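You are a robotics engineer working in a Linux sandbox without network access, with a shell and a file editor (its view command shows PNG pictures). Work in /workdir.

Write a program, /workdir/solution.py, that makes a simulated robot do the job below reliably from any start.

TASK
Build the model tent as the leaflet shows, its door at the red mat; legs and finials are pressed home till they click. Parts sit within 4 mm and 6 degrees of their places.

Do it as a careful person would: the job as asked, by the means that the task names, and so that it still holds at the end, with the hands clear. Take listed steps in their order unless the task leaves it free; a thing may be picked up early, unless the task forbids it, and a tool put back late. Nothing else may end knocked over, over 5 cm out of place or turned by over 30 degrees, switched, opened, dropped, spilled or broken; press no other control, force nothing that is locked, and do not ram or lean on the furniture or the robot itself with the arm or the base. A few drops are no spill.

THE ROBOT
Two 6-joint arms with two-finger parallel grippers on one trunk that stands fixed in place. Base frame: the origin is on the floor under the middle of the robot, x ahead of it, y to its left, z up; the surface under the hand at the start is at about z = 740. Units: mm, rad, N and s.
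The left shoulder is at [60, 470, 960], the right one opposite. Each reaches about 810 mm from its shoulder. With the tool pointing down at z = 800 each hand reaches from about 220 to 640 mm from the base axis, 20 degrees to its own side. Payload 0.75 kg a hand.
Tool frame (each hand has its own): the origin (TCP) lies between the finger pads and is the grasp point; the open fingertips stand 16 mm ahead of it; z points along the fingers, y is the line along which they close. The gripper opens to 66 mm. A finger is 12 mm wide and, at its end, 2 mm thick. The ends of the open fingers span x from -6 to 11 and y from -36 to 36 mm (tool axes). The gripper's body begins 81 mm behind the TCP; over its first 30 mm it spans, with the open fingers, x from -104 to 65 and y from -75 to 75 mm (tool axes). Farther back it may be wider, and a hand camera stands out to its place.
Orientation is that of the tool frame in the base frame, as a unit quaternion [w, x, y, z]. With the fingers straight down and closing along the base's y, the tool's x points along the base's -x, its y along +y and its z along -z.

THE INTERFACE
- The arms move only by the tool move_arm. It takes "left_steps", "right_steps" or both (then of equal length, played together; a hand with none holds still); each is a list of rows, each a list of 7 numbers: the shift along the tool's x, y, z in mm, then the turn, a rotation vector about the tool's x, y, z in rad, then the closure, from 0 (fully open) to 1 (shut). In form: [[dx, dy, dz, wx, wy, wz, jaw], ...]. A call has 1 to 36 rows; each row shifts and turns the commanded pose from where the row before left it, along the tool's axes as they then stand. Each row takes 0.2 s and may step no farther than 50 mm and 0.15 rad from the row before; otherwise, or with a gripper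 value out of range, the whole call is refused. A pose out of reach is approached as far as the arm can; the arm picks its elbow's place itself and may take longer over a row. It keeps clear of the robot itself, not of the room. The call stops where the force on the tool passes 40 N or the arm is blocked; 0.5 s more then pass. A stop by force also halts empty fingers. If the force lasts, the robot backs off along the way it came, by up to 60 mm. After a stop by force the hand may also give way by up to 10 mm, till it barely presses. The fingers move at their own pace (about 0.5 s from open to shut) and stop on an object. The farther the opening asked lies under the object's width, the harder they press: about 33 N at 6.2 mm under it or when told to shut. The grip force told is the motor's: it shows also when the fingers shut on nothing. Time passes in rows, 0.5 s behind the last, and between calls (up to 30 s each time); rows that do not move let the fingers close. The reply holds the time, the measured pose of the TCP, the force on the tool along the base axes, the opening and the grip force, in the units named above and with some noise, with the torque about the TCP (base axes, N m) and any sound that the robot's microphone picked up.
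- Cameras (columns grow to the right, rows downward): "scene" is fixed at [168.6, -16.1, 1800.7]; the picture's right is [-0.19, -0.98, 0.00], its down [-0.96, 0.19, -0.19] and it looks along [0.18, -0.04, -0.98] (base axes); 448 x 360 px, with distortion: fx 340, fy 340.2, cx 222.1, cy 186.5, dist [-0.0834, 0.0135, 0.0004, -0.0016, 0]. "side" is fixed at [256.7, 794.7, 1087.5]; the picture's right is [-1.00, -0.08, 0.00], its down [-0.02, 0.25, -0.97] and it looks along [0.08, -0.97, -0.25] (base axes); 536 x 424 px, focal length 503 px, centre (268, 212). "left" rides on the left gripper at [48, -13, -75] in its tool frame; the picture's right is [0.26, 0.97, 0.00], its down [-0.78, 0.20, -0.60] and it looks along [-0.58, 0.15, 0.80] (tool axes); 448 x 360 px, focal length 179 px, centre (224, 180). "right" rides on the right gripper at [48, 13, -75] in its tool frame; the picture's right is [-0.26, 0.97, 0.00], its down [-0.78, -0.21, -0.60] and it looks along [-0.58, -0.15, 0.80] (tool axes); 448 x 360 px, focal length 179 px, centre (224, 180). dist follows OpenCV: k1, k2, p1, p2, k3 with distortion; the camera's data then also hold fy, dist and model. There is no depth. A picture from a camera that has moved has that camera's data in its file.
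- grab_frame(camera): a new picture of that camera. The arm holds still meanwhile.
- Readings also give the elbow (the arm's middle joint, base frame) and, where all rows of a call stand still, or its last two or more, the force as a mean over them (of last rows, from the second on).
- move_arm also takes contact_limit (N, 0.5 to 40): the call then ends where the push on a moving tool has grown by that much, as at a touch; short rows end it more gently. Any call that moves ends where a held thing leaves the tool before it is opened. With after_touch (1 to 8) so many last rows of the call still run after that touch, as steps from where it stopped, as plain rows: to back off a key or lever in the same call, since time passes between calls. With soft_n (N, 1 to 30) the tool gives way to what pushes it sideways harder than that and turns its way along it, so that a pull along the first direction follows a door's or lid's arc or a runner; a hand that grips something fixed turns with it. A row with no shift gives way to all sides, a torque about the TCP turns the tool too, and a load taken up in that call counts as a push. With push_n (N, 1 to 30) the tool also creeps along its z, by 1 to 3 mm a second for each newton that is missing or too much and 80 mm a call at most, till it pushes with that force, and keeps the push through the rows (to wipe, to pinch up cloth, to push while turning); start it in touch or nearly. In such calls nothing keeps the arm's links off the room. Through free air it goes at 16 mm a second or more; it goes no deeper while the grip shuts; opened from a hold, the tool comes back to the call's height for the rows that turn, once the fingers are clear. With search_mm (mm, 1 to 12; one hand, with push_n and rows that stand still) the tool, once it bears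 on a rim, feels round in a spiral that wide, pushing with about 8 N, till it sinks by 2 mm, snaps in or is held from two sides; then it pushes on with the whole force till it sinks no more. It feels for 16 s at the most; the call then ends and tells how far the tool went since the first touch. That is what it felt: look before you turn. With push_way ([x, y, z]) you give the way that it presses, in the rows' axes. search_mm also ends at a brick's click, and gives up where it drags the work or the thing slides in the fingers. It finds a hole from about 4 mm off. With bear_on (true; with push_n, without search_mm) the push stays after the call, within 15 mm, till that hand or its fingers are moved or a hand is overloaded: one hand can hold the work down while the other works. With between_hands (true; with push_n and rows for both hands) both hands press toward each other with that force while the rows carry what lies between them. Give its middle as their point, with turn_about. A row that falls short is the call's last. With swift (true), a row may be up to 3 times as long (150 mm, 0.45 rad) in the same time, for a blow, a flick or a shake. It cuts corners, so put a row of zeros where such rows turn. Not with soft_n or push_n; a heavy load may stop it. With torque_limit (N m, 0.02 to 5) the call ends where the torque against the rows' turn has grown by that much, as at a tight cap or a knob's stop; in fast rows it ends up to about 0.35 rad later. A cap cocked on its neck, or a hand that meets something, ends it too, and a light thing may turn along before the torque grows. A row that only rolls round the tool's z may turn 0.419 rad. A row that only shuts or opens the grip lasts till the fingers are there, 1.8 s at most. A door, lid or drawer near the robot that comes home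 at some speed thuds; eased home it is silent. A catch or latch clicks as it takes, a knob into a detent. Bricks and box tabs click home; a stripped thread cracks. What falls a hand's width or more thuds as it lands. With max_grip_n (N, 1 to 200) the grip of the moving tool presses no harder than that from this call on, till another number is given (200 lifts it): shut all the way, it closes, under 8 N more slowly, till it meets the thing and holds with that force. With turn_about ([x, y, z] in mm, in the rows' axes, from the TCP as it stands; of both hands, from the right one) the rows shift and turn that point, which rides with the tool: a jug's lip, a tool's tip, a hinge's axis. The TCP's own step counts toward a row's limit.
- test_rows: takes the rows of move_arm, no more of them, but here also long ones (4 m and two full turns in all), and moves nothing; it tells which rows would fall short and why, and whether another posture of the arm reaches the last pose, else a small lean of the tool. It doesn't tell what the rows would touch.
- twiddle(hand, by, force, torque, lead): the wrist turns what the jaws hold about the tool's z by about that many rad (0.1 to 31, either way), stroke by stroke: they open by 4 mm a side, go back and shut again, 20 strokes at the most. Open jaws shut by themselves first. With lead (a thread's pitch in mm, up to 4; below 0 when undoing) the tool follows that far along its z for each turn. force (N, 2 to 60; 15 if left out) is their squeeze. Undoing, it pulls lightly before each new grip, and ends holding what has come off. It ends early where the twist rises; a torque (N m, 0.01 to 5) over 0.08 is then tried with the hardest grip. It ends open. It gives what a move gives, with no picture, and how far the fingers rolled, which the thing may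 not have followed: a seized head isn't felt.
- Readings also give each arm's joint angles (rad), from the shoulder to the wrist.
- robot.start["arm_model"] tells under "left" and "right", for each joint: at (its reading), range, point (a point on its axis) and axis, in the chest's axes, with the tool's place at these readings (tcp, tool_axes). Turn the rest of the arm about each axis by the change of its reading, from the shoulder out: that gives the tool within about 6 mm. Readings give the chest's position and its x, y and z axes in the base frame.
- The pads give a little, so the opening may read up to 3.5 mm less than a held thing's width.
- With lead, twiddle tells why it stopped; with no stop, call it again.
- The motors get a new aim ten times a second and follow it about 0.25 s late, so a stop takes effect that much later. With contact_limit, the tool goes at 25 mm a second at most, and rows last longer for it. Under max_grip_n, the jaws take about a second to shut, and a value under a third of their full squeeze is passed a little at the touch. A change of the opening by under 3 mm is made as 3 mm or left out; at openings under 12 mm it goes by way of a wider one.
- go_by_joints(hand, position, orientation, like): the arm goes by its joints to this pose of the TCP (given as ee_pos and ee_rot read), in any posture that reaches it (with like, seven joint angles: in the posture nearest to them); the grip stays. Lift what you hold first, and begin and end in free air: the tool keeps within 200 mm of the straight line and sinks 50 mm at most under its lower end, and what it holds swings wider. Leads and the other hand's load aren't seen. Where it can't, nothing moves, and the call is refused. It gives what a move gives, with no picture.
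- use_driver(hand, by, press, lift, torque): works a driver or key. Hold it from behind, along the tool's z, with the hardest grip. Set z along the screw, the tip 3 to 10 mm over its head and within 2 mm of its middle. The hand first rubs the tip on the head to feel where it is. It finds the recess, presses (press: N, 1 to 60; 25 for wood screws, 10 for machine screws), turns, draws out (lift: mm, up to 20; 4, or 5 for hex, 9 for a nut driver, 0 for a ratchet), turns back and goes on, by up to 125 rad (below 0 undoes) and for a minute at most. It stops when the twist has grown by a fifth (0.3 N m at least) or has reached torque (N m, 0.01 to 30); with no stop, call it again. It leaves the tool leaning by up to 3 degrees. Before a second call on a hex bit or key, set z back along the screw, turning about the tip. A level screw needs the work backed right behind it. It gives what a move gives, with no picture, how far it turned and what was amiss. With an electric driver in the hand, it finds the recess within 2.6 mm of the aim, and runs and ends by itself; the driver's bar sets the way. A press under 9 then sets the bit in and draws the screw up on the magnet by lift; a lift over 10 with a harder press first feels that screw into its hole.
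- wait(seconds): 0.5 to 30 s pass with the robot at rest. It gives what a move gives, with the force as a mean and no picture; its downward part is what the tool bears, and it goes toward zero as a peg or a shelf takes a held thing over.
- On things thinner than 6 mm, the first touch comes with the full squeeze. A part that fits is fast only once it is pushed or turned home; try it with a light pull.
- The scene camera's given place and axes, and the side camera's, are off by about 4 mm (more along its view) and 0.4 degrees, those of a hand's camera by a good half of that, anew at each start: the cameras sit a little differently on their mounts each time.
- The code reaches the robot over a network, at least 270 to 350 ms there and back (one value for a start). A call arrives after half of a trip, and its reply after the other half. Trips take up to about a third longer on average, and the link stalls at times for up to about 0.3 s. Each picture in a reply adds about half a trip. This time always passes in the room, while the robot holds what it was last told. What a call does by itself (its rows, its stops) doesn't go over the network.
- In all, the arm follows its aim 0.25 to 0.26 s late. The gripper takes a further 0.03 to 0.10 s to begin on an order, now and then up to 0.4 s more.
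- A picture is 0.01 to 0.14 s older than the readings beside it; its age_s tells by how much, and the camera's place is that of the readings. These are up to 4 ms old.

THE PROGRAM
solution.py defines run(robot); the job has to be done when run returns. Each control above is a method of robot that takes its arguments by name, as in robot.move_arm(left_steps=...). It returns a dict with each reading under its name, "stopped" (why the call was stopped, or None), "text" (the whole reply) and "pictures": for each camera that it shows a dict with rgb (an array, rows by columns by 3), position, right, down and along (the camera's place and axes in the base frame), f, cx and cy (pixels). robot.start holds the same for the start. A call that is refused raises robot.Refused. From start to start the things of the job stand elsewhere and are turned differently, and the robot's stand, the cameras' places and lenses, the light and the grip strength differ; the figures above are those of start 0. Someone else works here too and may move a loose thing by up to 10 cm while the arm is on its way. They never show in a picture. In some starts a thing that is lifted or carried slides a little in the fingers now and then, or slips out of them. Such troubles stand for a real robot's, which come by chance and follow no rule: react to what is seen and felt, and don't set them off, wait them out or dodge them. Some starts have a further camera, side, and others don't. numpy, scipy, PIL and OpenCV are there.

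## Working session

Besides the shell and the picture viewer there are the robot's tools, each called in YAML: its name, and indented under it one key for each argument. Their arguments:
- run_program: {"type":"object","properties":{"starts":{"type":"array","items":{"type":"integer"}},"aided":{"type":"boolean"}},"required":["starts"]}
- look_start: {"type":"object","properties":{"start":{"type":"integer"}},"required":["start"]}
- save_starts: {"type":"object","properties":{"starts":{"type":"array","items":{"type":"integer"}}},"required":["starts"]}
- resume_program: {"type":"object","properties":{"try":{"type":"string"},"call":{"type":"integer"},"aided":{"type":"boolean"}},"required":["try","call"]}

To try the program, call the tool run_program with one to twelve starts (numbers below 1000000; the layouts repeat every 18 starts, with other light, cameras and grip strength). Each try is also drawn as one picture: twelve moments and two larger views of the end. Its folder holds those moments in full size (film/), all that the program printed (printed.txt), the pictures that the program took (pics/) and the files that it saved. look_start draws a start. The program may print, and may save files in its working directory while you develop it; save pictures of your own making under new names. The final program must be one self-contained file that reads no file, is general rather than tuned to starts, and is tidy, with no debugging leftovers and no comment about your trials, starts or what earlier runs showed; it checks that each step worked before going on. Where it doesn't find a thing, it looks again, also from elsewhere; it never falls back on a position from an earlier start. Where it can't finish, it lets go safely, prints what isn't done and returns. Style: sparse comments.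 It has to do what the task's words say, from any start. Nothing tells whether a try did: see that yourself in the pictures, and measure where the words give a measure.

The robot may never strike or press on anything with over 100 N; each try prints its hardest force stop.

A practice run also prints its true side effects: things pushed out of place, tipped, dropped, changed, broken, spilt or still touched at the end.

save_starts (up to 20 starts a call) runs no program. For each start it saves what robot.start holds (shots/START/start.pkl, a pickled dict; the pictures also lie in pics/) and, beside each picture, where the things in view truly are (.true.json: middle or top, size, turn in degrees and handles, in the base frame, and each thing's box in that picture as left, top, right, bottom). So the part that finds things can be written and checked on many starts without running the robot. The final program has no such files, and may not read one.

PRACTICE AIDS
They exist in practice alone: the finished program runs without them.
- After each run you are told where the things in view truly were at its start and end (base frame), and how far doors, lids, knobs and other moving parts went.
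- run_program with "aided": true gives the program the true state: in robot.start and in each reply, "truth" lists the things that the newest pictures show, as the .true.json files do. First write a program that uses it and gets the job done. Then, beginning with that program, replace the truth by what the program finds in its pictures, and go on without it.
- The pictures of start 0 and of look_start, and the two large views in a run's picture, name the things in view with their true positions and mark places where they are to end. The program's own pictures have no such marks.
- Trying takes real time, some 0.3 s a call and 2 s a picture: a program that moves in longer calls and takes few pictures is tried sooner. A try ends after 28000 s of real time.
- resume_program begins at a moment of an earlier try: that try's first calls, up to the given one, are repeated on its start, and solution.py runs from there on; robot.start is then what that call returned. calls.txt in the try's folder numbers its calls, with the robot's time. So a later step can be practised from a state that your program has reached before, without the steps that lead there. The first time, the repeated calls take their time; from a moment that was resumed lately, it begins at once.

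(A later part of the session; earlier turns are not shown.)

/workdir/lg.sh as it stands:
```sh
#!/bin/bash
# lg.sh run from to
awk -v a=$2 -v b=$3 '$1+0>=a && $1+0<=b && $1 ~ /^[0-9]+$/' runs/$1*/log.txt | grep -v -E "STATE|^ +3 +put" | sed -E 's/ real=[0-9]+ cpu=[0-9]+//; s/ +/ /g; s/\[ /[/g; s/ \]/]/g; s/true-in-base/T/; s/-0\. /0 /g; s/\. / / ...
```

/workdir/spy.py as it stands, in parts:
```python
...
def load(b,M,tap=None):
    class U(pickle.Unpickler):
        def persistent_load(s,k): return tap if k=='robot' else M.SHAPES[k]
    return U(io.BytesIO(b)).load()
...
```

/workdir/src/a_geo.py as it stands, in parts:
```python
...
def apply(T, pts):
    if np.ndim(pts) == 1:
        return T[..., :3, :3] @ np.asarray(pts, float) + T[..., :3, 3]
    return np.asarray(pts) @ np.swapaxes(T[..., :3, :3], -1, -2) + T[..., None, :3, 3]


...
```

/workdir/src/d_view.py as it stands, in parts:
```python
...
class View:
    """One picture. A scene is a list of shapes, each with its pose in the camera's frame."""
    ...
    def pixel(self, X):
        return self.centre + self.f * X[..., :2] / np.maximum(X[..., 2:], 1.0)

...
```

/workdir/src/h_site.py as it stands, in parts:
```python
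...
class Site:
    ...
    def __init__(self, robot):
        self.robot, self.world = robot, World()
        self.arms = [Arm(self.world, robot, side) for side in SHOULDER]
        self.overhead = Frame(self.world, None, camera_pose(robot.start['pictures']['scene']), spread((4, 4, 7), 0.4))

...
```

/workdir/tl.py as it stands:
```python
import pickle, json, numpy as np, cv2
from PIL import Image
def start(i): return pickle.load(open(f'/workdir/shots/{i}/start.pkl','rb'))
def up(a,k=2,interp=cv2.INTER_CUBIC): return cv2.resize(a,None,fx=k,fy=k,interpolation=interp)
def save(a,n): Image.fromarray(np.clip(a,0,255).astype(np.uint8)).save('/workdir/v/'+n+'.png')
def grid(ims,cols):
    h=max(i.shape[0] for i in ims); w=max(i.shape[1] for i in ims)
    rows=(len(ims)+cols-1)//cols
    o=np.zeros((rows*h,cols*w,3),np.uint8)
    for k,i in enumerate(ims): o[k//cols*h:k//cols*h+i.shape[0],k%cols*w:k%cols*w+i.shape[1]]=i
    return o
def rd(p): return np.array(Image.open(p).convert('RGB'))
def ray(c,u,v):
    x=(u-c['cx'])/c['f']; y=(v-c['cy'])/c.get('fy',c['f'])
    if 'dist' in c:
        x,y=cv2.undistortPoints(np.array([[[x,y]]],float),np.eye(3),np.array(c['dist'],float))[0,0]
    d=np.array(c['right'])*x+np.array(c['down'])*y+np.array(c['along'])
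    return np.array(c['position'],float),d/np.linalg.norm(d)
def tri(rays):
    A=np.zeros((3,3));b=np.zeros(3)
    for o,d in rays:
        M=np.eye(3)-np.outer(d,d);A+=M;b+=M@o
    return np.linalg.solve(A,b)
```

```bash
cd /workdir; ./lg.sh 018_start39 425 450 260; ./lg.sh 018_start42 590 650 220
```

```text
 425 line [0.8 -0.3 -9.8] miss [0.3 -0.4 2.6] rot [0.1 -0.1 0] F [0 1 1] o 14.8
 426 line [-0.3 0.4 -10.1] miss [0.4 -1.1 1.9] rot [0.1 0 -0.1] F [-2 -4 1] o 14.8
 427 push -4.0 at [-0.3 -1.2 -0.7] rot [0.3 0.4 -0.3] F [-3 -7 6]
 430 line [0 0 30] miss [-1 -0.9 0.1] rot [-0.2 0 -0] F [0 -1 -3] o 31.8
 432 look l:base102/71 ridg166/74 r:base70/65 ridg161/79 | T[1 -0.2 156] est[-0.1 -0.3 156.7] yaw0 tilt0 foot150
 432 BEGIN t=1059
 432 PICK left roof [-2 0 78] tilt10 t=1059
 432 SWING right [339 -392 1038] tilt35 t=1059
 434 SWING left [548 335 863] tilt10 t=1074
 437 look l:roof620/79 | roof[5.3 -4.3 0.4]t0/0
 438 line [0.1 1.1 -22.9] miss [-0.6 0.9 -2] rot [0 0.1 -0.1] F [0 0 1] o 39.6
 439 look l:roof660/79 | roof[5.4 -4.3 0.4]t0/0
 440 line [0.2 -0.4 -19.5] miss [-0.5 0.2 -0.8] rot [0 -0.1 0.3] F [1 -1 1] o 39.6
 441 look l:roof692/77 | roof[5.4 -4.3 0.4]t0/0
 443 line [0 0 35] miss [-0.5 -0.5 1] rot [-0.2 0 0.1] F [-1 1 -4] o 22.9
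 444 look l:roof642/78 | roof[4.9 -5 0.5]t0/0
 444 SEAT left base [0 0 104] tilt180 t=1095
 444 SWING left [468 91 957] tilt10 t=1095
 445 ! stopped in row 10 (left hand): the held thing left the tool; the commanded pose is now the measured one heard: thud / stopped in row 10 (left hand): the held thing left the tool; the commanded pose is now the measured one
 445 SETBACK in swing the roof has left the fingers
 445 RECOVER t=1100
 446 look l:roof556/14 | roof[0.1 -4.1 182.2]t0/0
 447 look r:base175/79 roof17/42 | roof[0 -4 182.1]t0/0
 448 look s:base162/76 roof111/6 | roof[0 -4 182.1]t0/0
 448 Traceback (most recent call last):
 590 look r:fini36/64 | finial[-2.9 -2.1 0.2]t85/86
 591 line [1.1 -0.8 -19.9] miss [0.8 1.9 -0.2] rot [0.3 -0.1 0.1] F [-5 -3 2] o 33.3
 592 look r:fini33/62 | finial[-3.8 -2.2 0.2]t85/85
 593 line [-1.5 -1.7 0.4] miss [1.7 3.1 3] rot [0.4 -0.2 -0.2] F [8 6 -4] o 33.3
 594 line [-1.7 -3.1 -3] miss [1.9 3.2 5.2] rot [0.6 -0.5 -0.1] F [9 8 -3] o 33.3
 596 line [0 0 35] miss [-0.5 -1.1 0.6] rot [0.4 0.1 -0.1] F [10 8 -4] o 14.9
 597 WEIGH finial moved [0.4 -0.4 -0.1] turn [0.2 0.6 -0] finial[-2.9 -0.6 0.8]t84/89
 597 look r:fini25/49 | finial[-2.9 -0.6 0.8]t84/89
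 597 SEAT right base [91 0 165] tilt180 t=1315
 597 SWING right [351 97 963] tilt44 t=1315
 599 SWING left [371 192 998] tilt50 t=1330
 602 WEIGH finial moved [-0.2 0.2 0.1] turn [0.7 1.5 0.4] finial[-2.3 -3.4 1]t2/21
 602 look l:base131/73 fini18/41 r:fini27/58 | T[91.3 -0.8 205] est[89.1 0.5 206] yaw74 tilt21 foot189
 603 line [-1.4 1.7 -0.7] miss [0 -3.2 -2] rot [-0.4 0 -0.2] F [-3 -10 -2] o 14.9
 605 WEIGH finial moved [-0.4 0.1 -0.1] turn [0 3.9 -0.2] finial[-1.7 -3.3 0.7]t4/19
 605 look l:base133/72 fini18/41 r:base7/70 fini27/61 | T[91 1.3 203] est[88.5 2.3 203.7] yaw73 tilt19 foot187
 606 line [-1.2 3 -3.1] miss [0.9 -1.2 -2] rot [-0.1 0 -0.3] F [1 1 1] o 14.9
 607 line [-0.9 1.2 -2] miss [-0.4 -0.9 -1.8] rot [-0.2 0.1 -0.3] F [0 -2 2] o 14.9
 608 line [0.4 0.9 -1.2] miss [-0.3 -0.1 0.6] rot [0 0 -0.1] F [-1 0 1] o 14.9
 609 line [0.3 0.1 -8.6] miss [1.8 1.6 6.3] rot [0.4 -0.6 0.3] F [-1 1 6] o 14.9
 610 line [-1.8 -1.6 12.7] miss [-0.8 -0.9 1.7] rot [-0.1 -0.3 0.2] F [2 0 -2] o 14.9
 612 look l:base126/72 fini20/48 r:base54/82 fini28/61 | T[92.9 0.1 207] est[90.7 0.7 207.7] yaw74 tilt17 foot191
 613 line [0.2 0.6 -2.4] miss [0.1 -1.4 -2.3] rot [-0.2 0.2 -0.2] F [0 0 2] o 14.9
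 615 look l:base128/73 fini20/42 r:base54/80 fini29/57 | T[90.1 0.7 202] est[88.6 1.2 203.4] yaw74 tilt16 foot187
 616 line [-1.1 2.1 -2.1] miss [0 2.1 2.6] rot [0.7 -0.1 0.2] F [-2 -6 1] o 14.9
 617 line [0 -2.1 -6.6] miss [-0.5 -0.4 -0.1] rot [0 -0.2 0.1] F [1 1 2] o 14.9
 618 line [0.5 0.4 -10.9] miss [1 2.1 6] rot [0.4 -0.5 0.4] F [-2 0 8] o 14.9
 619 line [-1 -2.1 13] miss [0.5 -1.1 1.5] rot [0 0.2 -0.2] F [0 0 -2] o 14.9
 621 WEIGH finial moved [-0.1 0.1 -0.1] turn [-0.7 3.7 -0.4] finial[-1.8 -2.7 0.8]t5/16
 621 look l:base125/73 fini19/56 r:base54/82 fini26/59 | T[90.7 -0.1 207] est[89.2 0.5 207.8] yaw74 tilt16 foot191
 622 line [-0.5 1.6 -3.5] miss [0.9 0.7 -1.2] rot [0.1 0.3 0.2] F [0 2 2] o 14.9
 624 look l:base131/73 fini20/55 r:base57/82 fini26/53 | T[90.2 -2.9 203] est[88.8 -2.4 204.5] yaw75 tilt14 foot188
 625 line [-1.9 -0.3 -3.2] miss [0.4 -0.2 0.4] rot [-0.2 -0.3 0.1] F [0 1 2] o 14.9
 626 line [-0.4 0.2 -15.4] miss [-1.1 2.6 5.8] rot [0.5 -0.7 0.4] F [-1 1 7] o 14.9
 627 line [1.1 -2.6 13.2] miss [-1.1 -0.1 1.3] rot [0.1 -0.2 0.2] F [0 -1 -3] o 14.9
 629 WEIGH finial moved [-0.1 0.2 -0.2] turn [1.3 2.2 -0.1] finial[-2.7 -2.9 0.4]t4/13
 629 look l:base129/72 fini19/59 r:base58/81 fini27/57 | T[91 -2.3 207] est[90.3 -1 207.4] yaw75 tilt13 foot191
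 630 line [-2.5 -0.9 -2.4] miss [-0.8 0.4 0.4] rot [0.5 0.1 -0.2] F [1 2 3] o 14.9
 632 look l:base130/74 fini19/58 r:base52/82 fini26/57 | T[91.5 0.4 205] est[90.5 1.3 206.4] yaw75 tilt10 foot190
 633 line [-0.6 0.6 -4.8] miss [-1.6 1.6 3] rot [0.1 0.1 0.6] F [-2 -5 0] o 14.9
 634 line [1.6 -1.6 -7] miss [1 -1.6 -0.3] rot [-0.1 -0.1 -0] F [0 1 2] o 14.9
 635 line [-1 1.6 -2.7] miss [1.3 0.7 -1.4] rot [-0.2 -0.1 -0] F [-2 -8 1] o 14.9
 636 line [-1.3 -0.7 10.4] miss [0.5 -0.9 -0.4] rot [0.3 0.3 -0.3] F [1 1 -3] o 14.9
 638 look l:base129/72 fini18/61 r:base49/82 fini27/57 | T[90.1 0.7 203] est[89.5 1.2 203.9] yaw75 tilt9 foot188
 639 line [-1.6 1.1 -5.5] miss [0.2 0 -0.6] rot [0 0.4 -0.4] F [0 -1 1] o 14.9
 640 line [-0.2 0 -11.4] miss [-0.6 1.2 3] rot [0.2 -0.2 -0.1] F [0 0 4] o 14.9
 641 line [0.6 -1.2 -11] miss [0.4 0.3 4.6] rot [0.4 -0.7 0.1] F [-2 0 5] o 14.9
 642 push -11.0 at [-0.3 -2 -0.2] rot [0.2 0.4 -0.4] F [4 8 14]
 643 push -14.0 at [-0.9 -2.9 -2.2] rot [0 0.9 -0.5] F [2 1 15]
 644 ! stopped in row 6 (right hand): the held thing left the tool; the commanded pose is now the measured one heard: snap / stopped in row 6 (right hand): the held thing left the tool; the commanded pose is now the meas
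 644 SETBACK in seat the finial has left the fingers
 644 RECOVER t=1399
 645 look r:base18/64 fini17/34 | T[88.5 -0.5 179] est[94.7 7 167.1] yaw61 tilt1 foot165
 646 look l:base129/72 | T[88.5 -0.5 179] est[94.7 6.9 167.1] yaw61 tilt1 foot165
 647 look s:base76/73 | T[88.5 -0.5 179] est[94.7 6.9 167.1] yaw61 tilt1 foot165
 647 Traceback (most recent call last):
```

```bash
cd /workdir; rm -f v/*.png; python ov.py 018_start53 512 517 519 523 k=2 cols=2; grep -n -E "^ *5(19|20|21|22)" runs/018_start53/calls.txt | cut -c1-250; python - <<'E'
import pickle
m=pickle.load(open('/workdir/runs/018_start53/moves.pkl','rb'))
for x in m:
    if 519<=x[0]<=522: print(x[0],x[-1][:900]); print()
E
```

```text
519:519 1210.7 s grab_frame
520:520 1214.1 s move_arm
521:521 1215.7 s move_arm
522:522 1218.6 s move_arm
520 time_s: 1214.1
left_ee_pos: [340.9, 387.9, 1041.3]
left_ee_rot: [0.268, 0.503, 0.805, -0.167]
left_contact_force: [1.6, 0.5, -0.7]
left_mean force: [1.35, -0.13, -0.32]
left_torque: [-0.01, 0.0, 0.02]
left_opening: 40.3
left_grasp_force: 0.0
left_joint angles: [-0.11, -0.408, 0.0, 2.173, 0.646, 1.211, -1.41]
left_elbow: [-4.0, 463.1, 1259.1]
right_ee_pos: [286.1, -1.0, 756.7]
right_ee_rot: [0.04, -0.264, 0.964, -0.01]
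right_contact_force: [-0.2, -2.0, 7.1]
right_mean force: [-0.81, -1.8, 6.2]
right_torque: [-0.18, 0.09, -0.01]
right_opening: 15.5
right_grasp_force: 22.3
right_joint angles: [1.15, 0.829, 0.0, 1.316, -0.091, 0.963, 0.665]
right_elbow: [167.1, -231.1, 1119.1]
right joints allow a turn about the tool's z of: [2.269, -3.665]
chest position: [0.0, 0.1, 959.9]
chest axes: [[1.0, 0.0, 0.0001], [0.0, 1.0, 0.0], [-0.0001, 0.0, 1.0]]

521 time_s: 1215.7
left_ee_pos: [340.8, 387.9, 1041.3]
left_ee_rot: [0.268, 0.503, 0.805, -0.167]
left_contact_force: [0.8, 0.4, -0.6]
left_mean force: [0.91, 0.22, -0.13]
left_torque: [0.01, 0.03, -0.01]
left_opening: 40.3
left_grasp_force: 0.2
left_joint angles: [-0.11, -0.408, 0.0, 2.173, 0.646, 1.211, -1.41]
left_elbow: [-4.0, 463.1, 1259.1]
right_ee_pos: [285.1, 1.0, 755.9]
right_ee_rot: [0.044, -0.265, 0.963, -0.007]
right_contact_force: [0.0, 3.0, 9.5]
right_mean force: [0.67, 2.71, 8.3]
right_torque: [-0.27, 0.06, -0.03]
right_opening: 32.0
right_grasp_force: 0.1
right_joint angles: [1.154, 0.831, 0.0, 1.316, -0.093, 0.955, 0.668]
right_elbow: [166.2, -231.2, 1118.1]
right joints allow a turn about the tool's z of: [2.269, -3.665]
chest position: [0.0, 0.1, 959.9]
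chest axes: [[1.0, 0.0, 0.0001], [0.0, 1.0, 0.0], [-0.0001, 0.0, 1.0]]
heard: thud

522 time_s: 1218.6
left_ee_pos: [340.9, 387.8, 1041.3]
left_ee_rot: [0.268, 0.503, 0.805, -0.167]
left_contact_force: [0.8, -0.1, -0.3]
left_mean force: [0.9, -0.19, -0.28]
left_torque: [0.0, 0.03, 0.02]
left_opening: 40.3
left_grasp_force: 0.2
left_joint angles: [-0.11, -0.41, 0.0, 2.173, 0.646, 1.211, -1.41]
left_elbow: [-4.0, 463.1, 1259.1]
right_ee_pos: [284.8, 2.2, 787.3]
right_ee_rot: [0.043, -0.267, 0.963, -0.005]
right_contact_force: [-0.2, -0.2, -3.0]
right_mean force: [-0.31, -0.89, -2.71]
right_torque: [0.08, -0.06, -0.01]
right_opening: 32.4
right_grasp_force: 0.2
right_joint angles: [1.154, 0.773, 0.0, 1.309, -0.086, 1.016, 0.654]
right_elbow: [162.2, -239.2, 1133.0]
right joints allow a turn about the tool's z of: [2.269, -3.665]
chest position: [0.1, 0.1, 959.9]
chest axes: [[1.0, 0.0, 0.0], [0.0, 1.0, 0.0], [0.0, 0.0, 1.0]]
```

View /workdir/v/a.png

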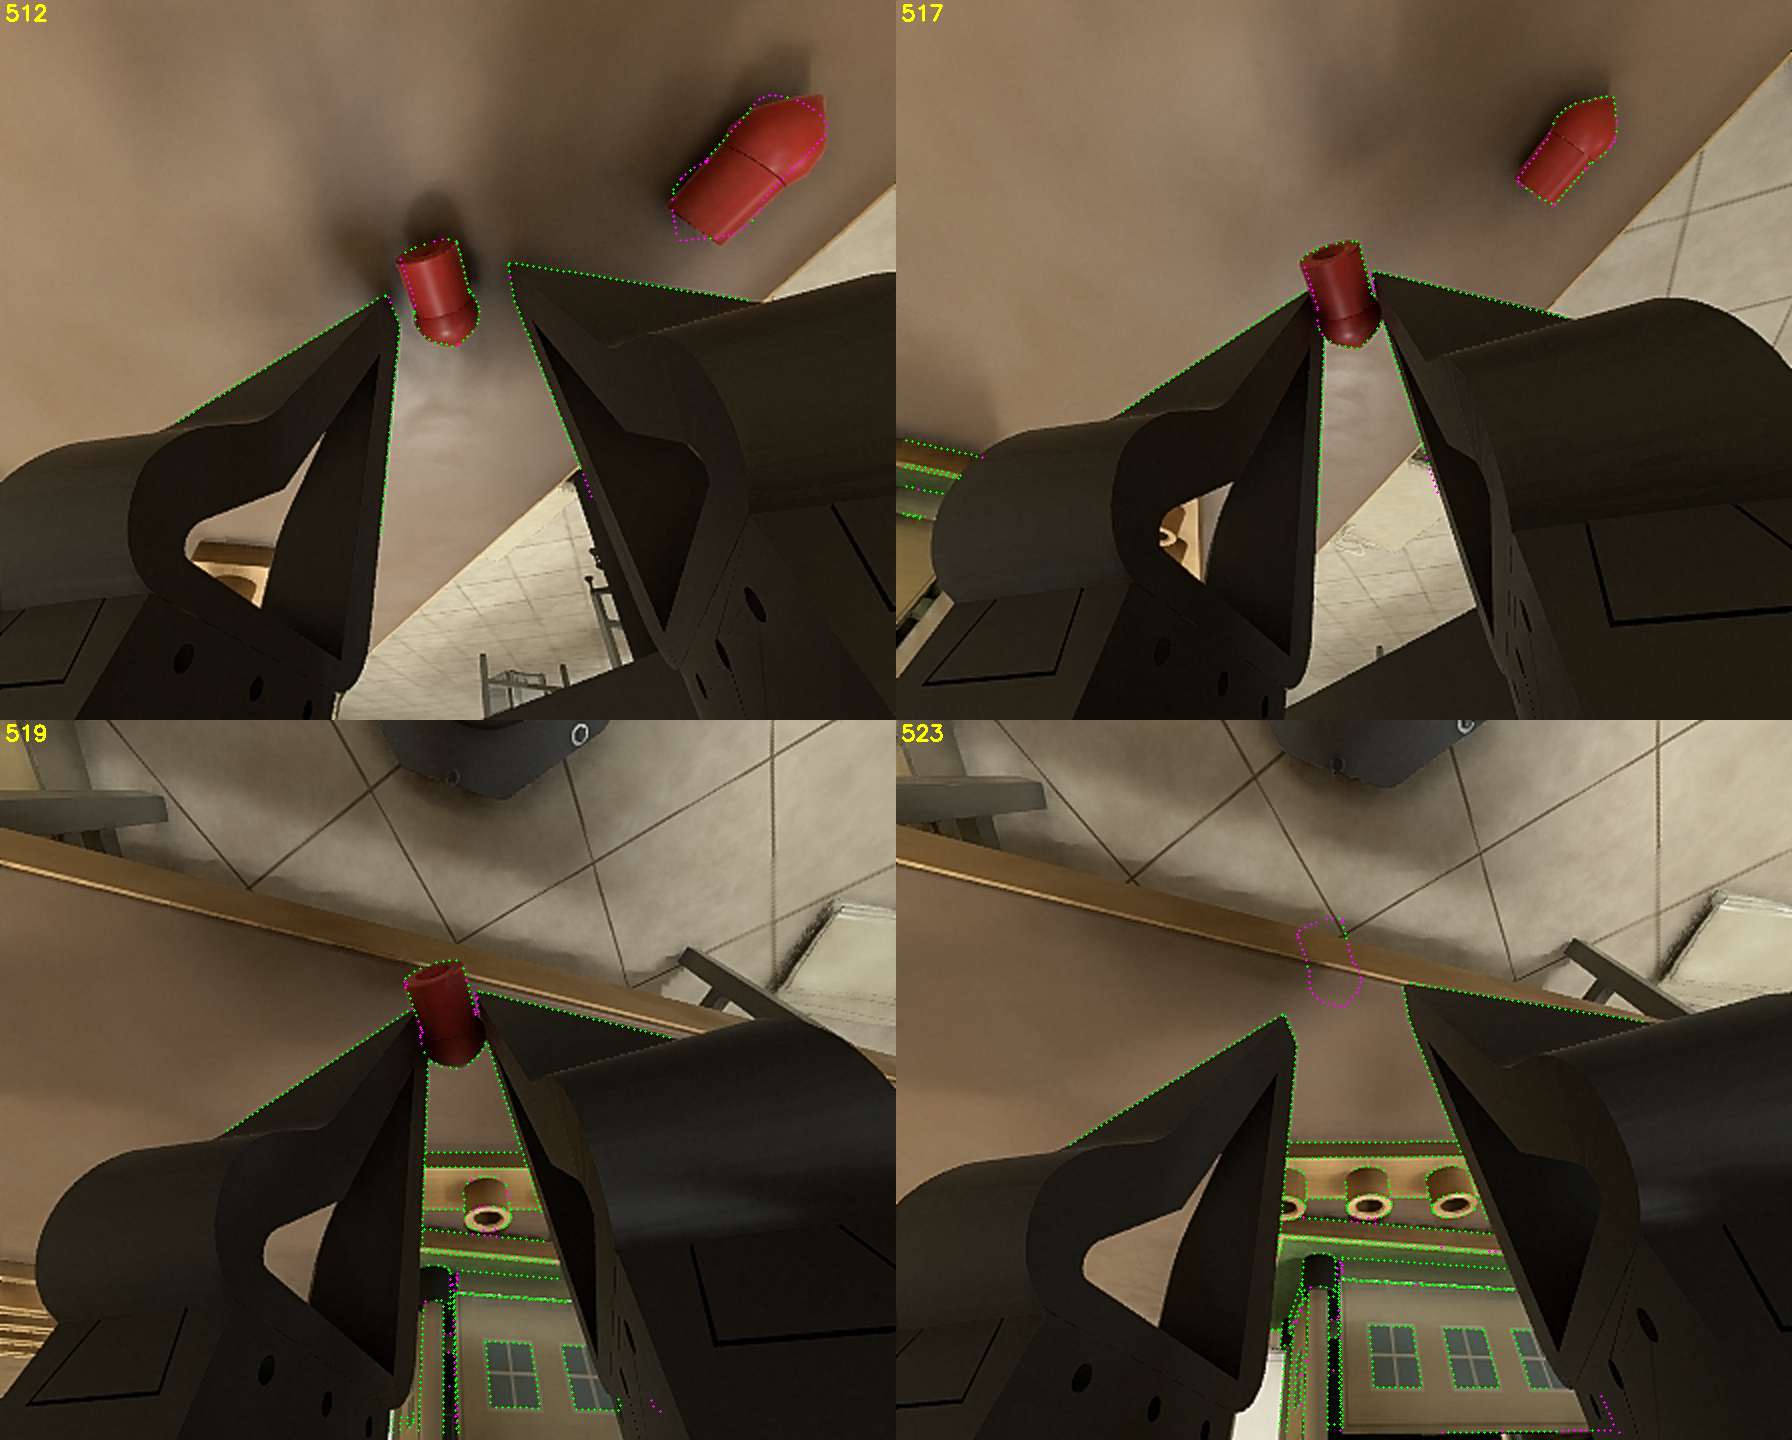

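```bash
cd /workdir; ls shots | tr '\n' ' '; cat tl.py; cat > tb.py <<'E'
import sys,pickle; sys.path.insert(0,'src')
import numpy as np, cv2, k_build as M
from tl import *
ims=[]
for n in [int(a) for a in sys.argv[1:]]:
    st=pickle.load(open(f'shots/{n}/start.pkl','rb')); p=st['pictures']['scene']; v=M.View(p,None)
    # rectified top view, 2 mm per pixel: x 100..900, y -800..800
    xs=np.arange(900,100,-2.5); ys=np.arange(800,-800,-2.5)
    P=np.stack(list(np.meshgrid(xs,ys,indexing='ij'))+[np.full((len(xs),len(ys)),740.)],-1)
    u=v.pixel(M.apply(M.inv(v.T),P.reshape(-1,3))).reshape(len(xs),len(ys),2).astype(np.float32)
    im=cv2.remap(v.rgb,u,None,cv2.INTER_LINEAR).astype(np.uint8)
    for x in (200,300,700,800): im[int((900-x)/2.5),::4]=(255,255,0)
    for y in (-600,0,600): im[::4,int((800-y)/2.5)]=(255,255,0)
    cv2.putText(im,str(n),(5,20),0,.7,(255,255,0),2); ims.append(im)
save(grid(ims,3),'a')
E
python tb.py 0 1 2 3 4 5 6 7 8 9 10 11 12 13 14 15 16 17
```

```text
0 1 10 11 12 13 14 15 16 17 2 3 4 5 6 7 8 9 import pickle, json, numpy as np, cv2
from PIL import Image
def start(i): return pickle.load(open(f'/workdir/shots/{i}/start.pkl','rb'))
def up(a,k=2,interp=cv2.INTER_CUBIC): return cv2.resize(a,None,fx=k,fy=k,interpolation=interp)
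def save(a,n): Image.fromarray(np.clip(a,0,255).astype(np.uint8)).save('/workdir/v/'+n+'.png')
def grid(ims,cols):
    h=max(i.shape[0] for i in ims); w=max(i.shape[1] for i in ims)
    rows=(len(ims)+cols-1)//cols
    o=np.zeros((rows*h,cols*w,3),np.uint8)
    for k,i in enumerate(ims): o[k//cols*h:k//cols*h+i.shape[0],k%cols*w:k%cols*w+i.shape[1]]=i
    return o
def rd(p): return np.array(Image.open(p).convert('RGB'))
def ray(c,u,v):
    x=(u-c['cx'])/c['f']; y=(v-c['cy'])/c.get('fy',c['f'])
    if 'dist' in c:
        x,y=cv2.undistortPoints(np.array([[[x,y]]],float),np.eye(3),np.array(c['dist'],float))[0,0]
    d=np.array(c['right'])*x+np.array(c['down'])*y+np.array(c['along'])
    return np.array(c['position'],float),d/np.linalg.norm(d)
def tri(rays):
    A=np.zeros((3,3));b=np.zeros(3)
    for o,d in rays:
        M=np.eye(3)-np.outer(d,d);A+=M;b+=M@o
    return np.linalg.solve(A,b)
```

View /workdir/v/a.png

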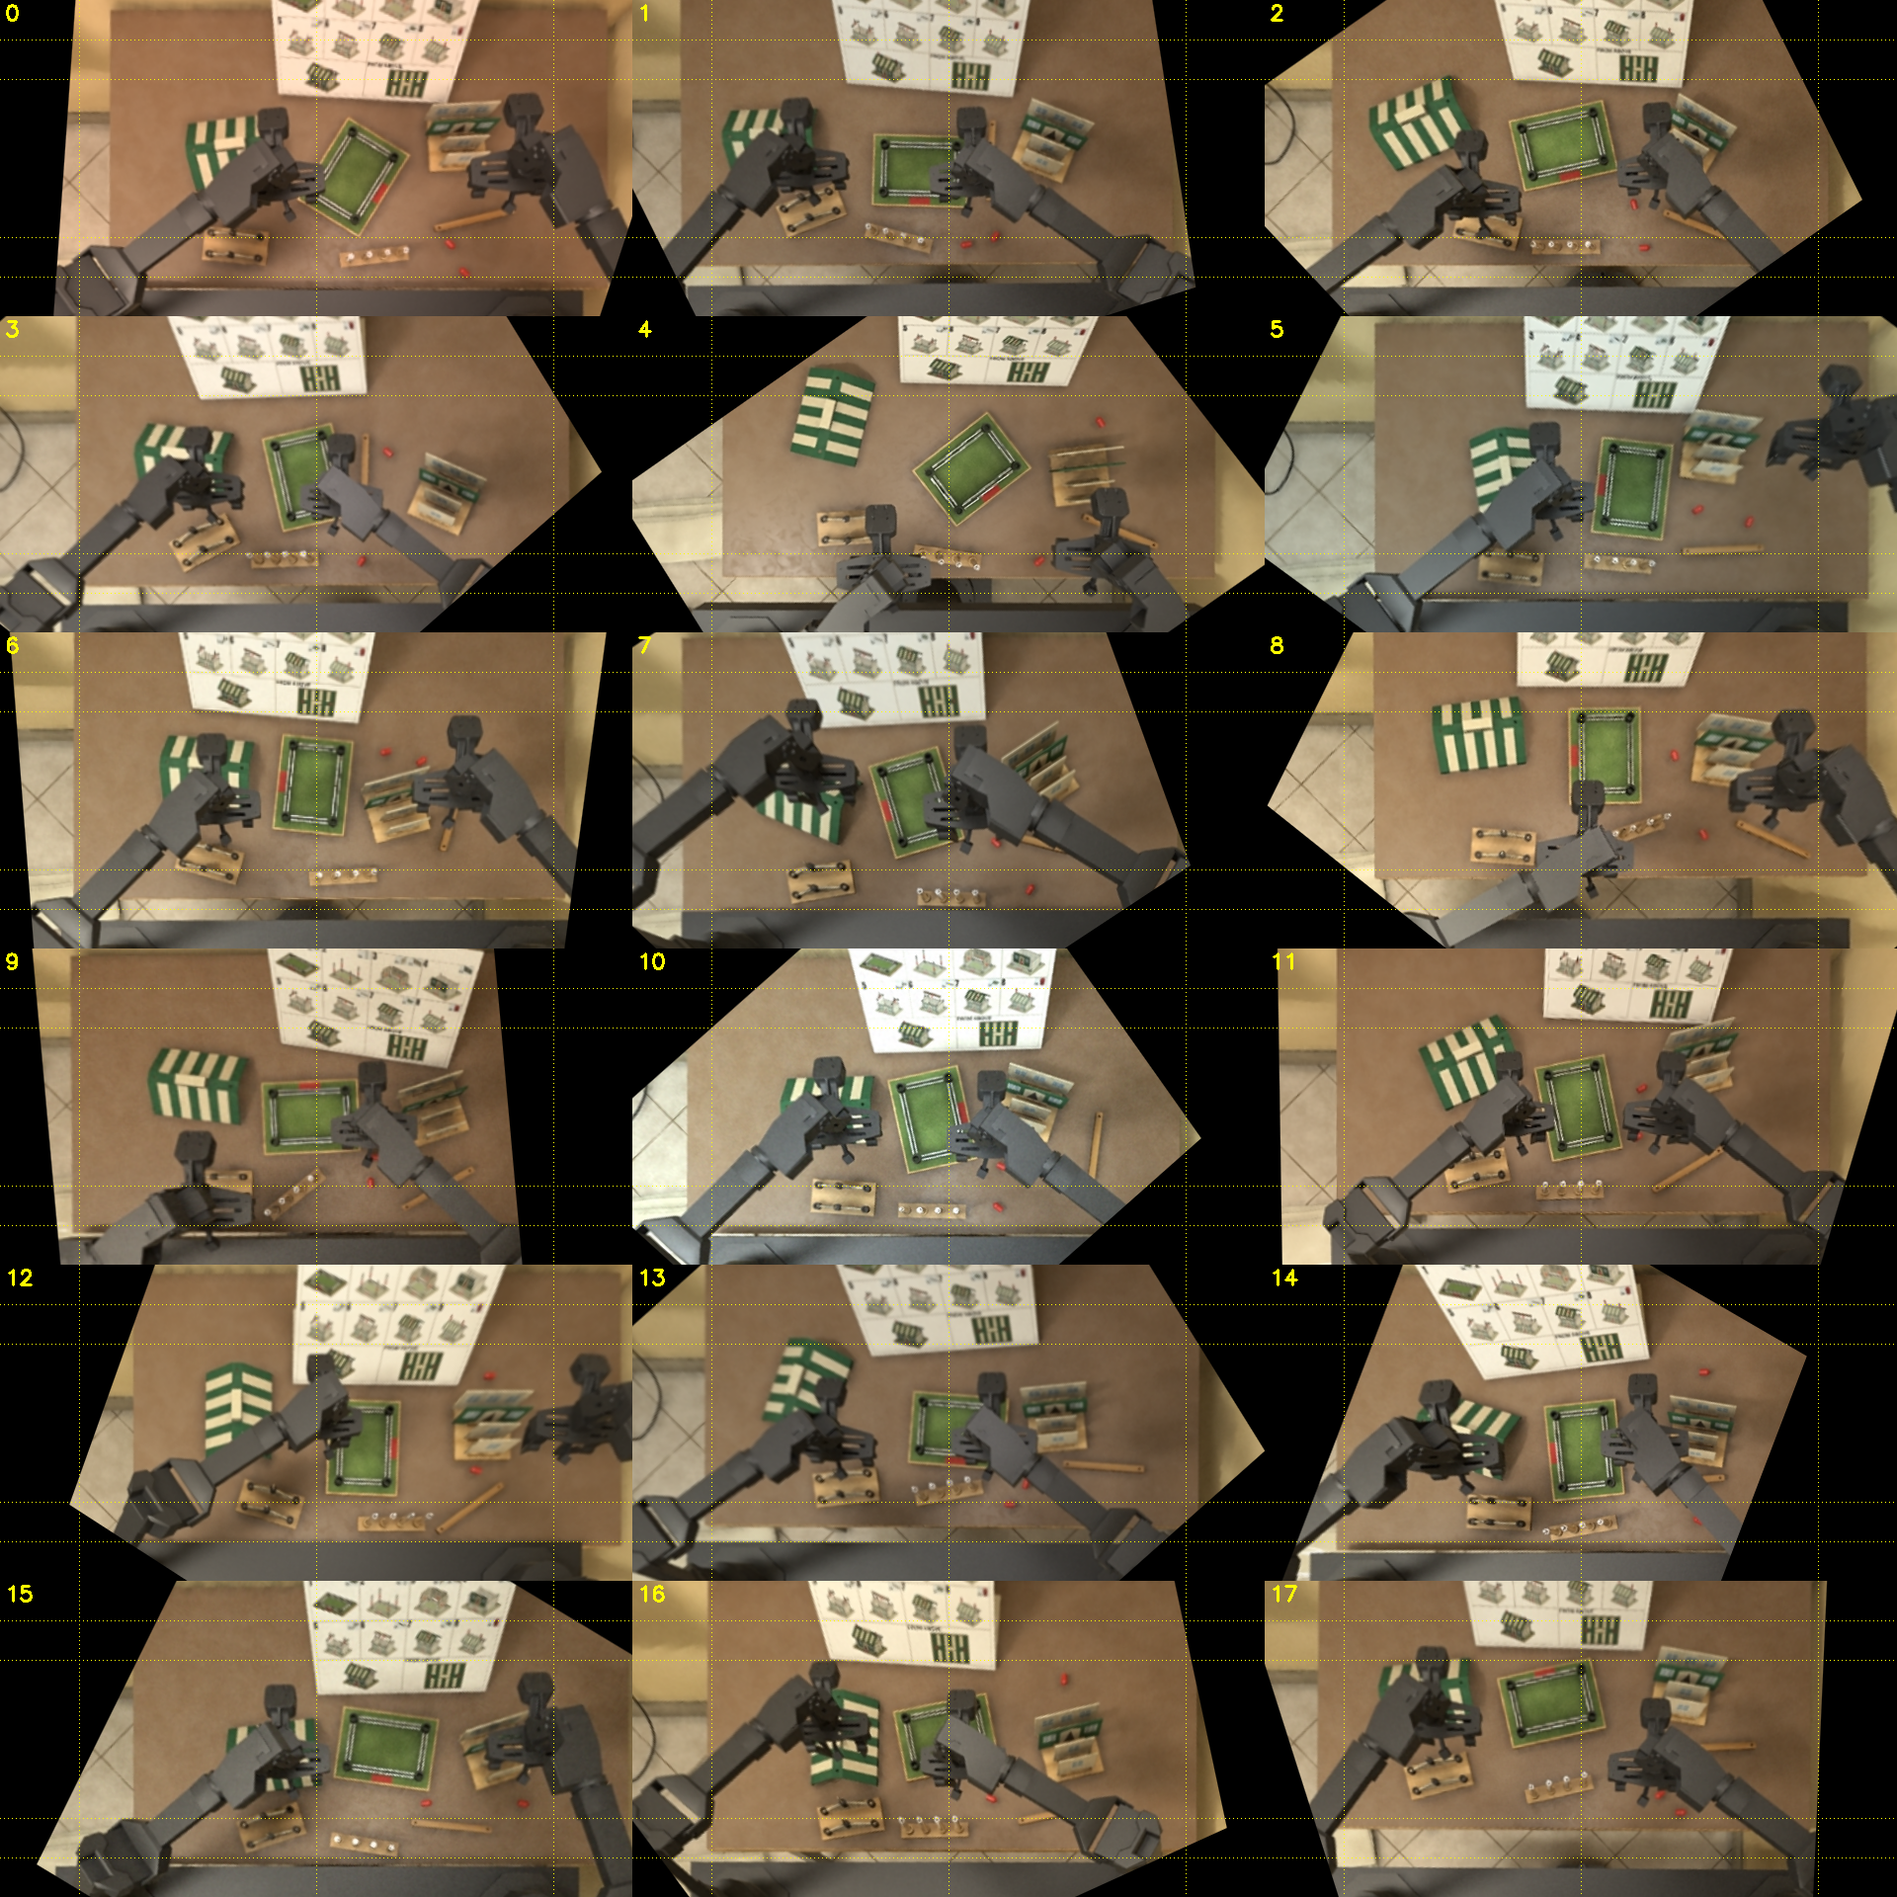

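```bash
cd /workdir; for r in runs/*; do n=$(cat $r/calls.txt 2>/dev/null | wc -l); s=$(grep -h -i -E "left the tool|thud" $r/log.txt $r/printed.txt 2>/dev/null | cut -c1-110 | head -2 | tr '\n' '|'); echo "$r $n $s"; done; python - <<'E'
import pickle
m=pickle.load(open('/workdir/runs/018_start39/moves.pkl','rb'))
for x in m:
    if 442<=x[0]<=445: print(x[0],[l for l in x[-1].split('\n') if l.startswith(('time','left_ee_pos','left_open','left_grasp','stopped','heard'))])
E
```

```text
runs/002_start4 0 
runs/003_start4 1 
runs/004_start4 24 
runs/005_start0 93 
runs/006_start0 82 
runs/007_start0 42 
runs/008_start0 42 
runs/009_start0 25 
runs/010_start0 118 
runs/011_start5 72 
runs/012_start18 27 
runs/012_start19 27 
runs/012_start20 27 
runs/012_start21 27 
runs/012_start22 27 
runs/012_start23 27 
runs/012_start24 27 
runs/012_start25 27 
runs/012_start26 27 
runs/013_start13 15 
runs/014_start13 107 
runs/015_start13 155 
runs/015_start14 351 
runs/016_start36 222 
runs/016_start37 175  121   ! stopped in row 4 (left hand): the held thing left the tool; the commanded pose is now the measured on|
runs/016_start40 522 
runs/016_start41 319 
runs/016_start44 191  116   ! stopped in row 6 (right hand): the held thing left the tool; the commanded pose is now the measured o|
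runs/016_start47 654 
runs/017_start36 301 
runs/017_start37 368 
runs/018_start36 473 
runs/018_start37 591 
runs/018_start38 524 
runs/018_start39 448  445   ! stopped in row 10 (left hand): the held thing left the tool; the commanded pose is now the measured o|
runs/018_start41 487 
runs/018_start42 647  644   ! stopped in row 6 (right hand): the held thing left the tool; the commanded pose is now the measured o|
runs/018_start44 594 
runs/018_start53 709  521   ! None heard: thud|
442 ['time_s: 1092.2', 'left_ee_pos: [544.6, 340.6, 819.3]', 'left_opening: 22.9', 'left_grasp_force: 32.4']
443 ['time_s: 1095.3', 'left_ee_pos: [544.3, 340.4, 855.4]', 'left_opening: 22.9', 'left_grasp_force: 33.3']
445 ['time_s: 1100.0', 'left_ee_pos: [547.4, 337.7, 1001.3]', 'left_opening: 0.0', 'left_grasp_force: 26.1', 'heard: thud', 'stopped in row 10 (left hand): the held thing left the tool; the commanded pose is now the measured one']
```

```bash
cd /workdir; ./lg.sh 018_start42 583 597 220; python - <<'E'
import pickle,numpy as np
np.set_printoptions(precision=3,suppress=True,linewidth=200)
m=pickle.load(open('/workdir/runs/018_start42/moves.pkl','rb'))
for x in m:
    if 584<=x[0]<=597: print(x[0],x[1],x[3],(x[2]-x[3])*1000//1,x[4],[l for l in x[-1].split('\n') if l.startswith(('right_ee_pos','stopped','heard'))])
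E
./lg.sh 018_start41 345 385 200
```

```text
 583 look l:fini26/81 r:fini56/76 | T[-89.3 -0.4 179] est[-91.6 -0.3 179.3] yaw-77 tilt0 foot166
 583 BEGIN t=1279
 583 PICK right finial [-9 3 20] tilt56 t=1279
 583 SWING left [339 392 1038] tilt35 t=1279
 585 SWING right [595 -165 803] tilt40 t=1290
 588 look r:fini37/49 | finial[-3.1 -2.8 0.2]t85/86
 588 WEIGH finial moved [0.3 0.6 -0] turn [0 0 -4.1] finial[-2.8 -2.2 0.2]t85/86
 589 line [-0.1 -0.5 -22.9] miss [-2.3 1.3 -2.2] rot [0.6 0.8 0.1] F [-8 -7 2] o 33.3
 590 look r:fini36/64 | finial[-2.9 -2.1 0.2]t85/86
 591 line [1.1 -0.8 -19.9] miss [0.8 1.9 -0.2] rot [0.3 -0.1 0.1] F [-5 -3 2] o 33.3
 592 look r:fini33/62 | finial[-3.8 -2.2 0.2]t85/85
 593 line [-1.5 -1.7 0.4] miss [1.7 3.1 3] rot [0.4 -0.2 -0.2] F [8 6 -4] o 33.3
 594 line [-1.7 -3.1 -3] miss [1.9 3.2 5.2] rot [0.6 -0.5 -0.1] F [9 8 -3] o 33.3
 596 line [0 0 35] miss [-0.5 -1.1 0.6] rot [0.4 0.1 -0.1] F [10 8 -4] o 14.9
 597 WEIGH finial moved [0.4 -0.4 -0.1] turn [0.2 0.6 -0] finial[-2.9 -0.6 0.8]t84/89
 597 look r:fini25/49 | finial[-2.9 -0.6 0.8]t84/89
 597 SEAT right base [91 0 165] tilt180 t=1315
 597 SWING right [351 97 963] tilt44 t=1315
585 left [ 0.122 -0.407  2.173 -0.641  1.216  1.442] [ 13. -13.  -9. -10.  15.  21.] [6.1, 0.0, 0.6] ['right_ee_pos: [524.1, -11.1, 969.9]']
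587 right [ 0.709  1.042  0.876 -0.705  1.126  1.581] [  1.  -6.   1. -11.   0.   7.] [-0.5, 0.1, 1.7] ['right_ee_pos: [595.4, -165.0, 799.3]']
589 right [ 0.711  1.134  0.771 -0.684  1.187  1.621] [  5.  -1. -20. -13.   7.  12.] [-8.1, -7.0, 2.1] ['right_ee_pos: [593.8, -164.4, 774.5]']
591 right [ 0.712  1.179  0.755 -0.709  1.155  1.646] [  5.  -7.  -9. -12.   0.   9.] [-4.6, -3.0, 2.5] ['right_ee_pos: [596.8, -164.1, 754.5]']
593 right [ 0.712  1.179  0.746 -0.707  1.161  1.639] [  3. -66.  26. -17. -12.  15.] [7.9, 6.1, -4.2] ['right_ee_pos: [597.9, -162.8, 757.5]']
594 right [ 0.712  1.169  0.757 -0.71   1.154  1.644] [ -1. -60.  20. -17. -11.  13.] [9.3, 7.9, -2.7] ['right_ee_pos: [598.2, -162.8, 759.8]']
595 right [ 0.711  1.159  0.777 -0.716  1.143  1.653] [ -1. -50.   0. -11.   1.   4.] [9.3, 8.5, -0.3] ['right_ee_pos: [598.0, -163.7, 760.7]']
596 right [ 0.709  1.08   0.81  -0.696  1.173  1.618] [  2. -50.  -5.  -9.   9.  -5.] [9.5, 8.3, -3.8] ['right_ee_pos: [597.4, -164.6, 796.5]']
 345 line [0.4 0.7 -6.6] miss [-0.7 0 -0.2] rot [0 0 0.2] F [0 1 4] o 15.1
 346 push -4.0 at [-1 -0.6 -0.4] rot [-0.1 0.1 0.2] F [-2 -1 7]
 349 line [0 0 30] miss [-0.2 -0.3 -1.6] rot [-0.3 0.1 0.3] F [0 0 -3] o 32.0
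 351 look l:base129/74 ridg145/67 r:base371/70 ridg228/70 | T[0.9 1.1 156] est[0.1 0.7 156.9] yaw0 tilt0 foot150
 351 BEGIN t=847
 351 PICK left roof [18 0 78] tilt40 t=847
 351 SWING right [339 -392 1038] tilt35 t=847
 353 SWING left [470 183 863] tilt40 t=859
 355 look l:roof685/77 | roof[2.4 1.6 0.5]t0/0
 356 line [1.5 0.9 -18] miss [-0.9 1.8 -0.5] rot [-0.1 0.1 0] F [1 -2 2] o 40.0
 357 look l:roof743/78 | roof[2.3 1.5 0.5]t0/0
 358 line [-0.2 -2 -20.1] miss [0.6 -0.2 1.4] rot [0 0.1 -0.1] F [-3 4 2] o 40.0
 359 look l:roof718/79 | roof[2.3 1.5 0.5]t0/0
 361 line [0 0 35] miss [-0.4 -1.3 5] rot [-0.8 -0.4 0.2] F [0 0 -4] o 23.0
 362 look l:roof678/79 | roof[2.1 0.7 1.4]t1/1
 362 PUT_BACK left t=874
 362 LAY_DOWN left [487 186 740] tilt180 t=874
 362 SWING left [471 183 848] tilt40 t=874
 364 look l:roof683/79 | roof[1 0.1 1.3]t0/0
 365 line [1.3 0.3 -26.8] miss [-0.4 0.3 1.9] rot [0 -0.3 -0.2] F [0 -1 4] o 23.0
 367 line [0 0 30] miss [1 -1.3 4.5] rot [-0.7 -0.6 -0.1] F [1 0 -3] o 40.1
 368 look l:roof697/78 | roof[1.2 0.5 0.5]t0/0
 368 SETBACK the roof does not reach its place in this grip
 368 RECOVER t=885
 368 REVIEW t=885
 368 SWING left [339 392 1038] tilt35 t=885
 371 look s:base202/75 roof244/77 | roof[1.7 0.9 0.5]t0/0
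 371 BEGIN t=896
 371 PICK left roof [18 0 78] tilt40 t=896
 371 SWING left [470 183 863] tilt40 t=896
 374 look l:roof653/79 | roof[1.6 0.7 0.5]t0/0
 375 line [0.2 0.4 -20.4] miss [-0.5 -0.8 0.3] rot [-0.1 -0.1 -0.1] F [1 -1 3] o 40.1
 376 look l:roof752/78 | roof[1.5 0.6 0.5]t0/0
 377 line [-0.3 0.6 -21.3] miss [0.4 -0.7 0.8] rot [0.1 -0.1 -0] F [2 0 2] o 40.1
 378 look l:roof723/79 | roof[1.5 0.6 0.5]t0/0
 380 line [0 0 35] miss [-1.4 -1.3 3.1] rot [-0.8 -0.3 0.1] F [1 0 -3] o 23.0
 381 look l:roof685/79 | roof[1.2 -0.3 1.2]t1/1
 381 HAND_OVER left [440 90 850] t=922
 381 SWING left [440 107 928] tilt40 t=922
 382 SWING right [436 26 956] tilt55 t=930
 385 look r:roof750/82 | roof[3.1 -0.7 2]t0/1
```

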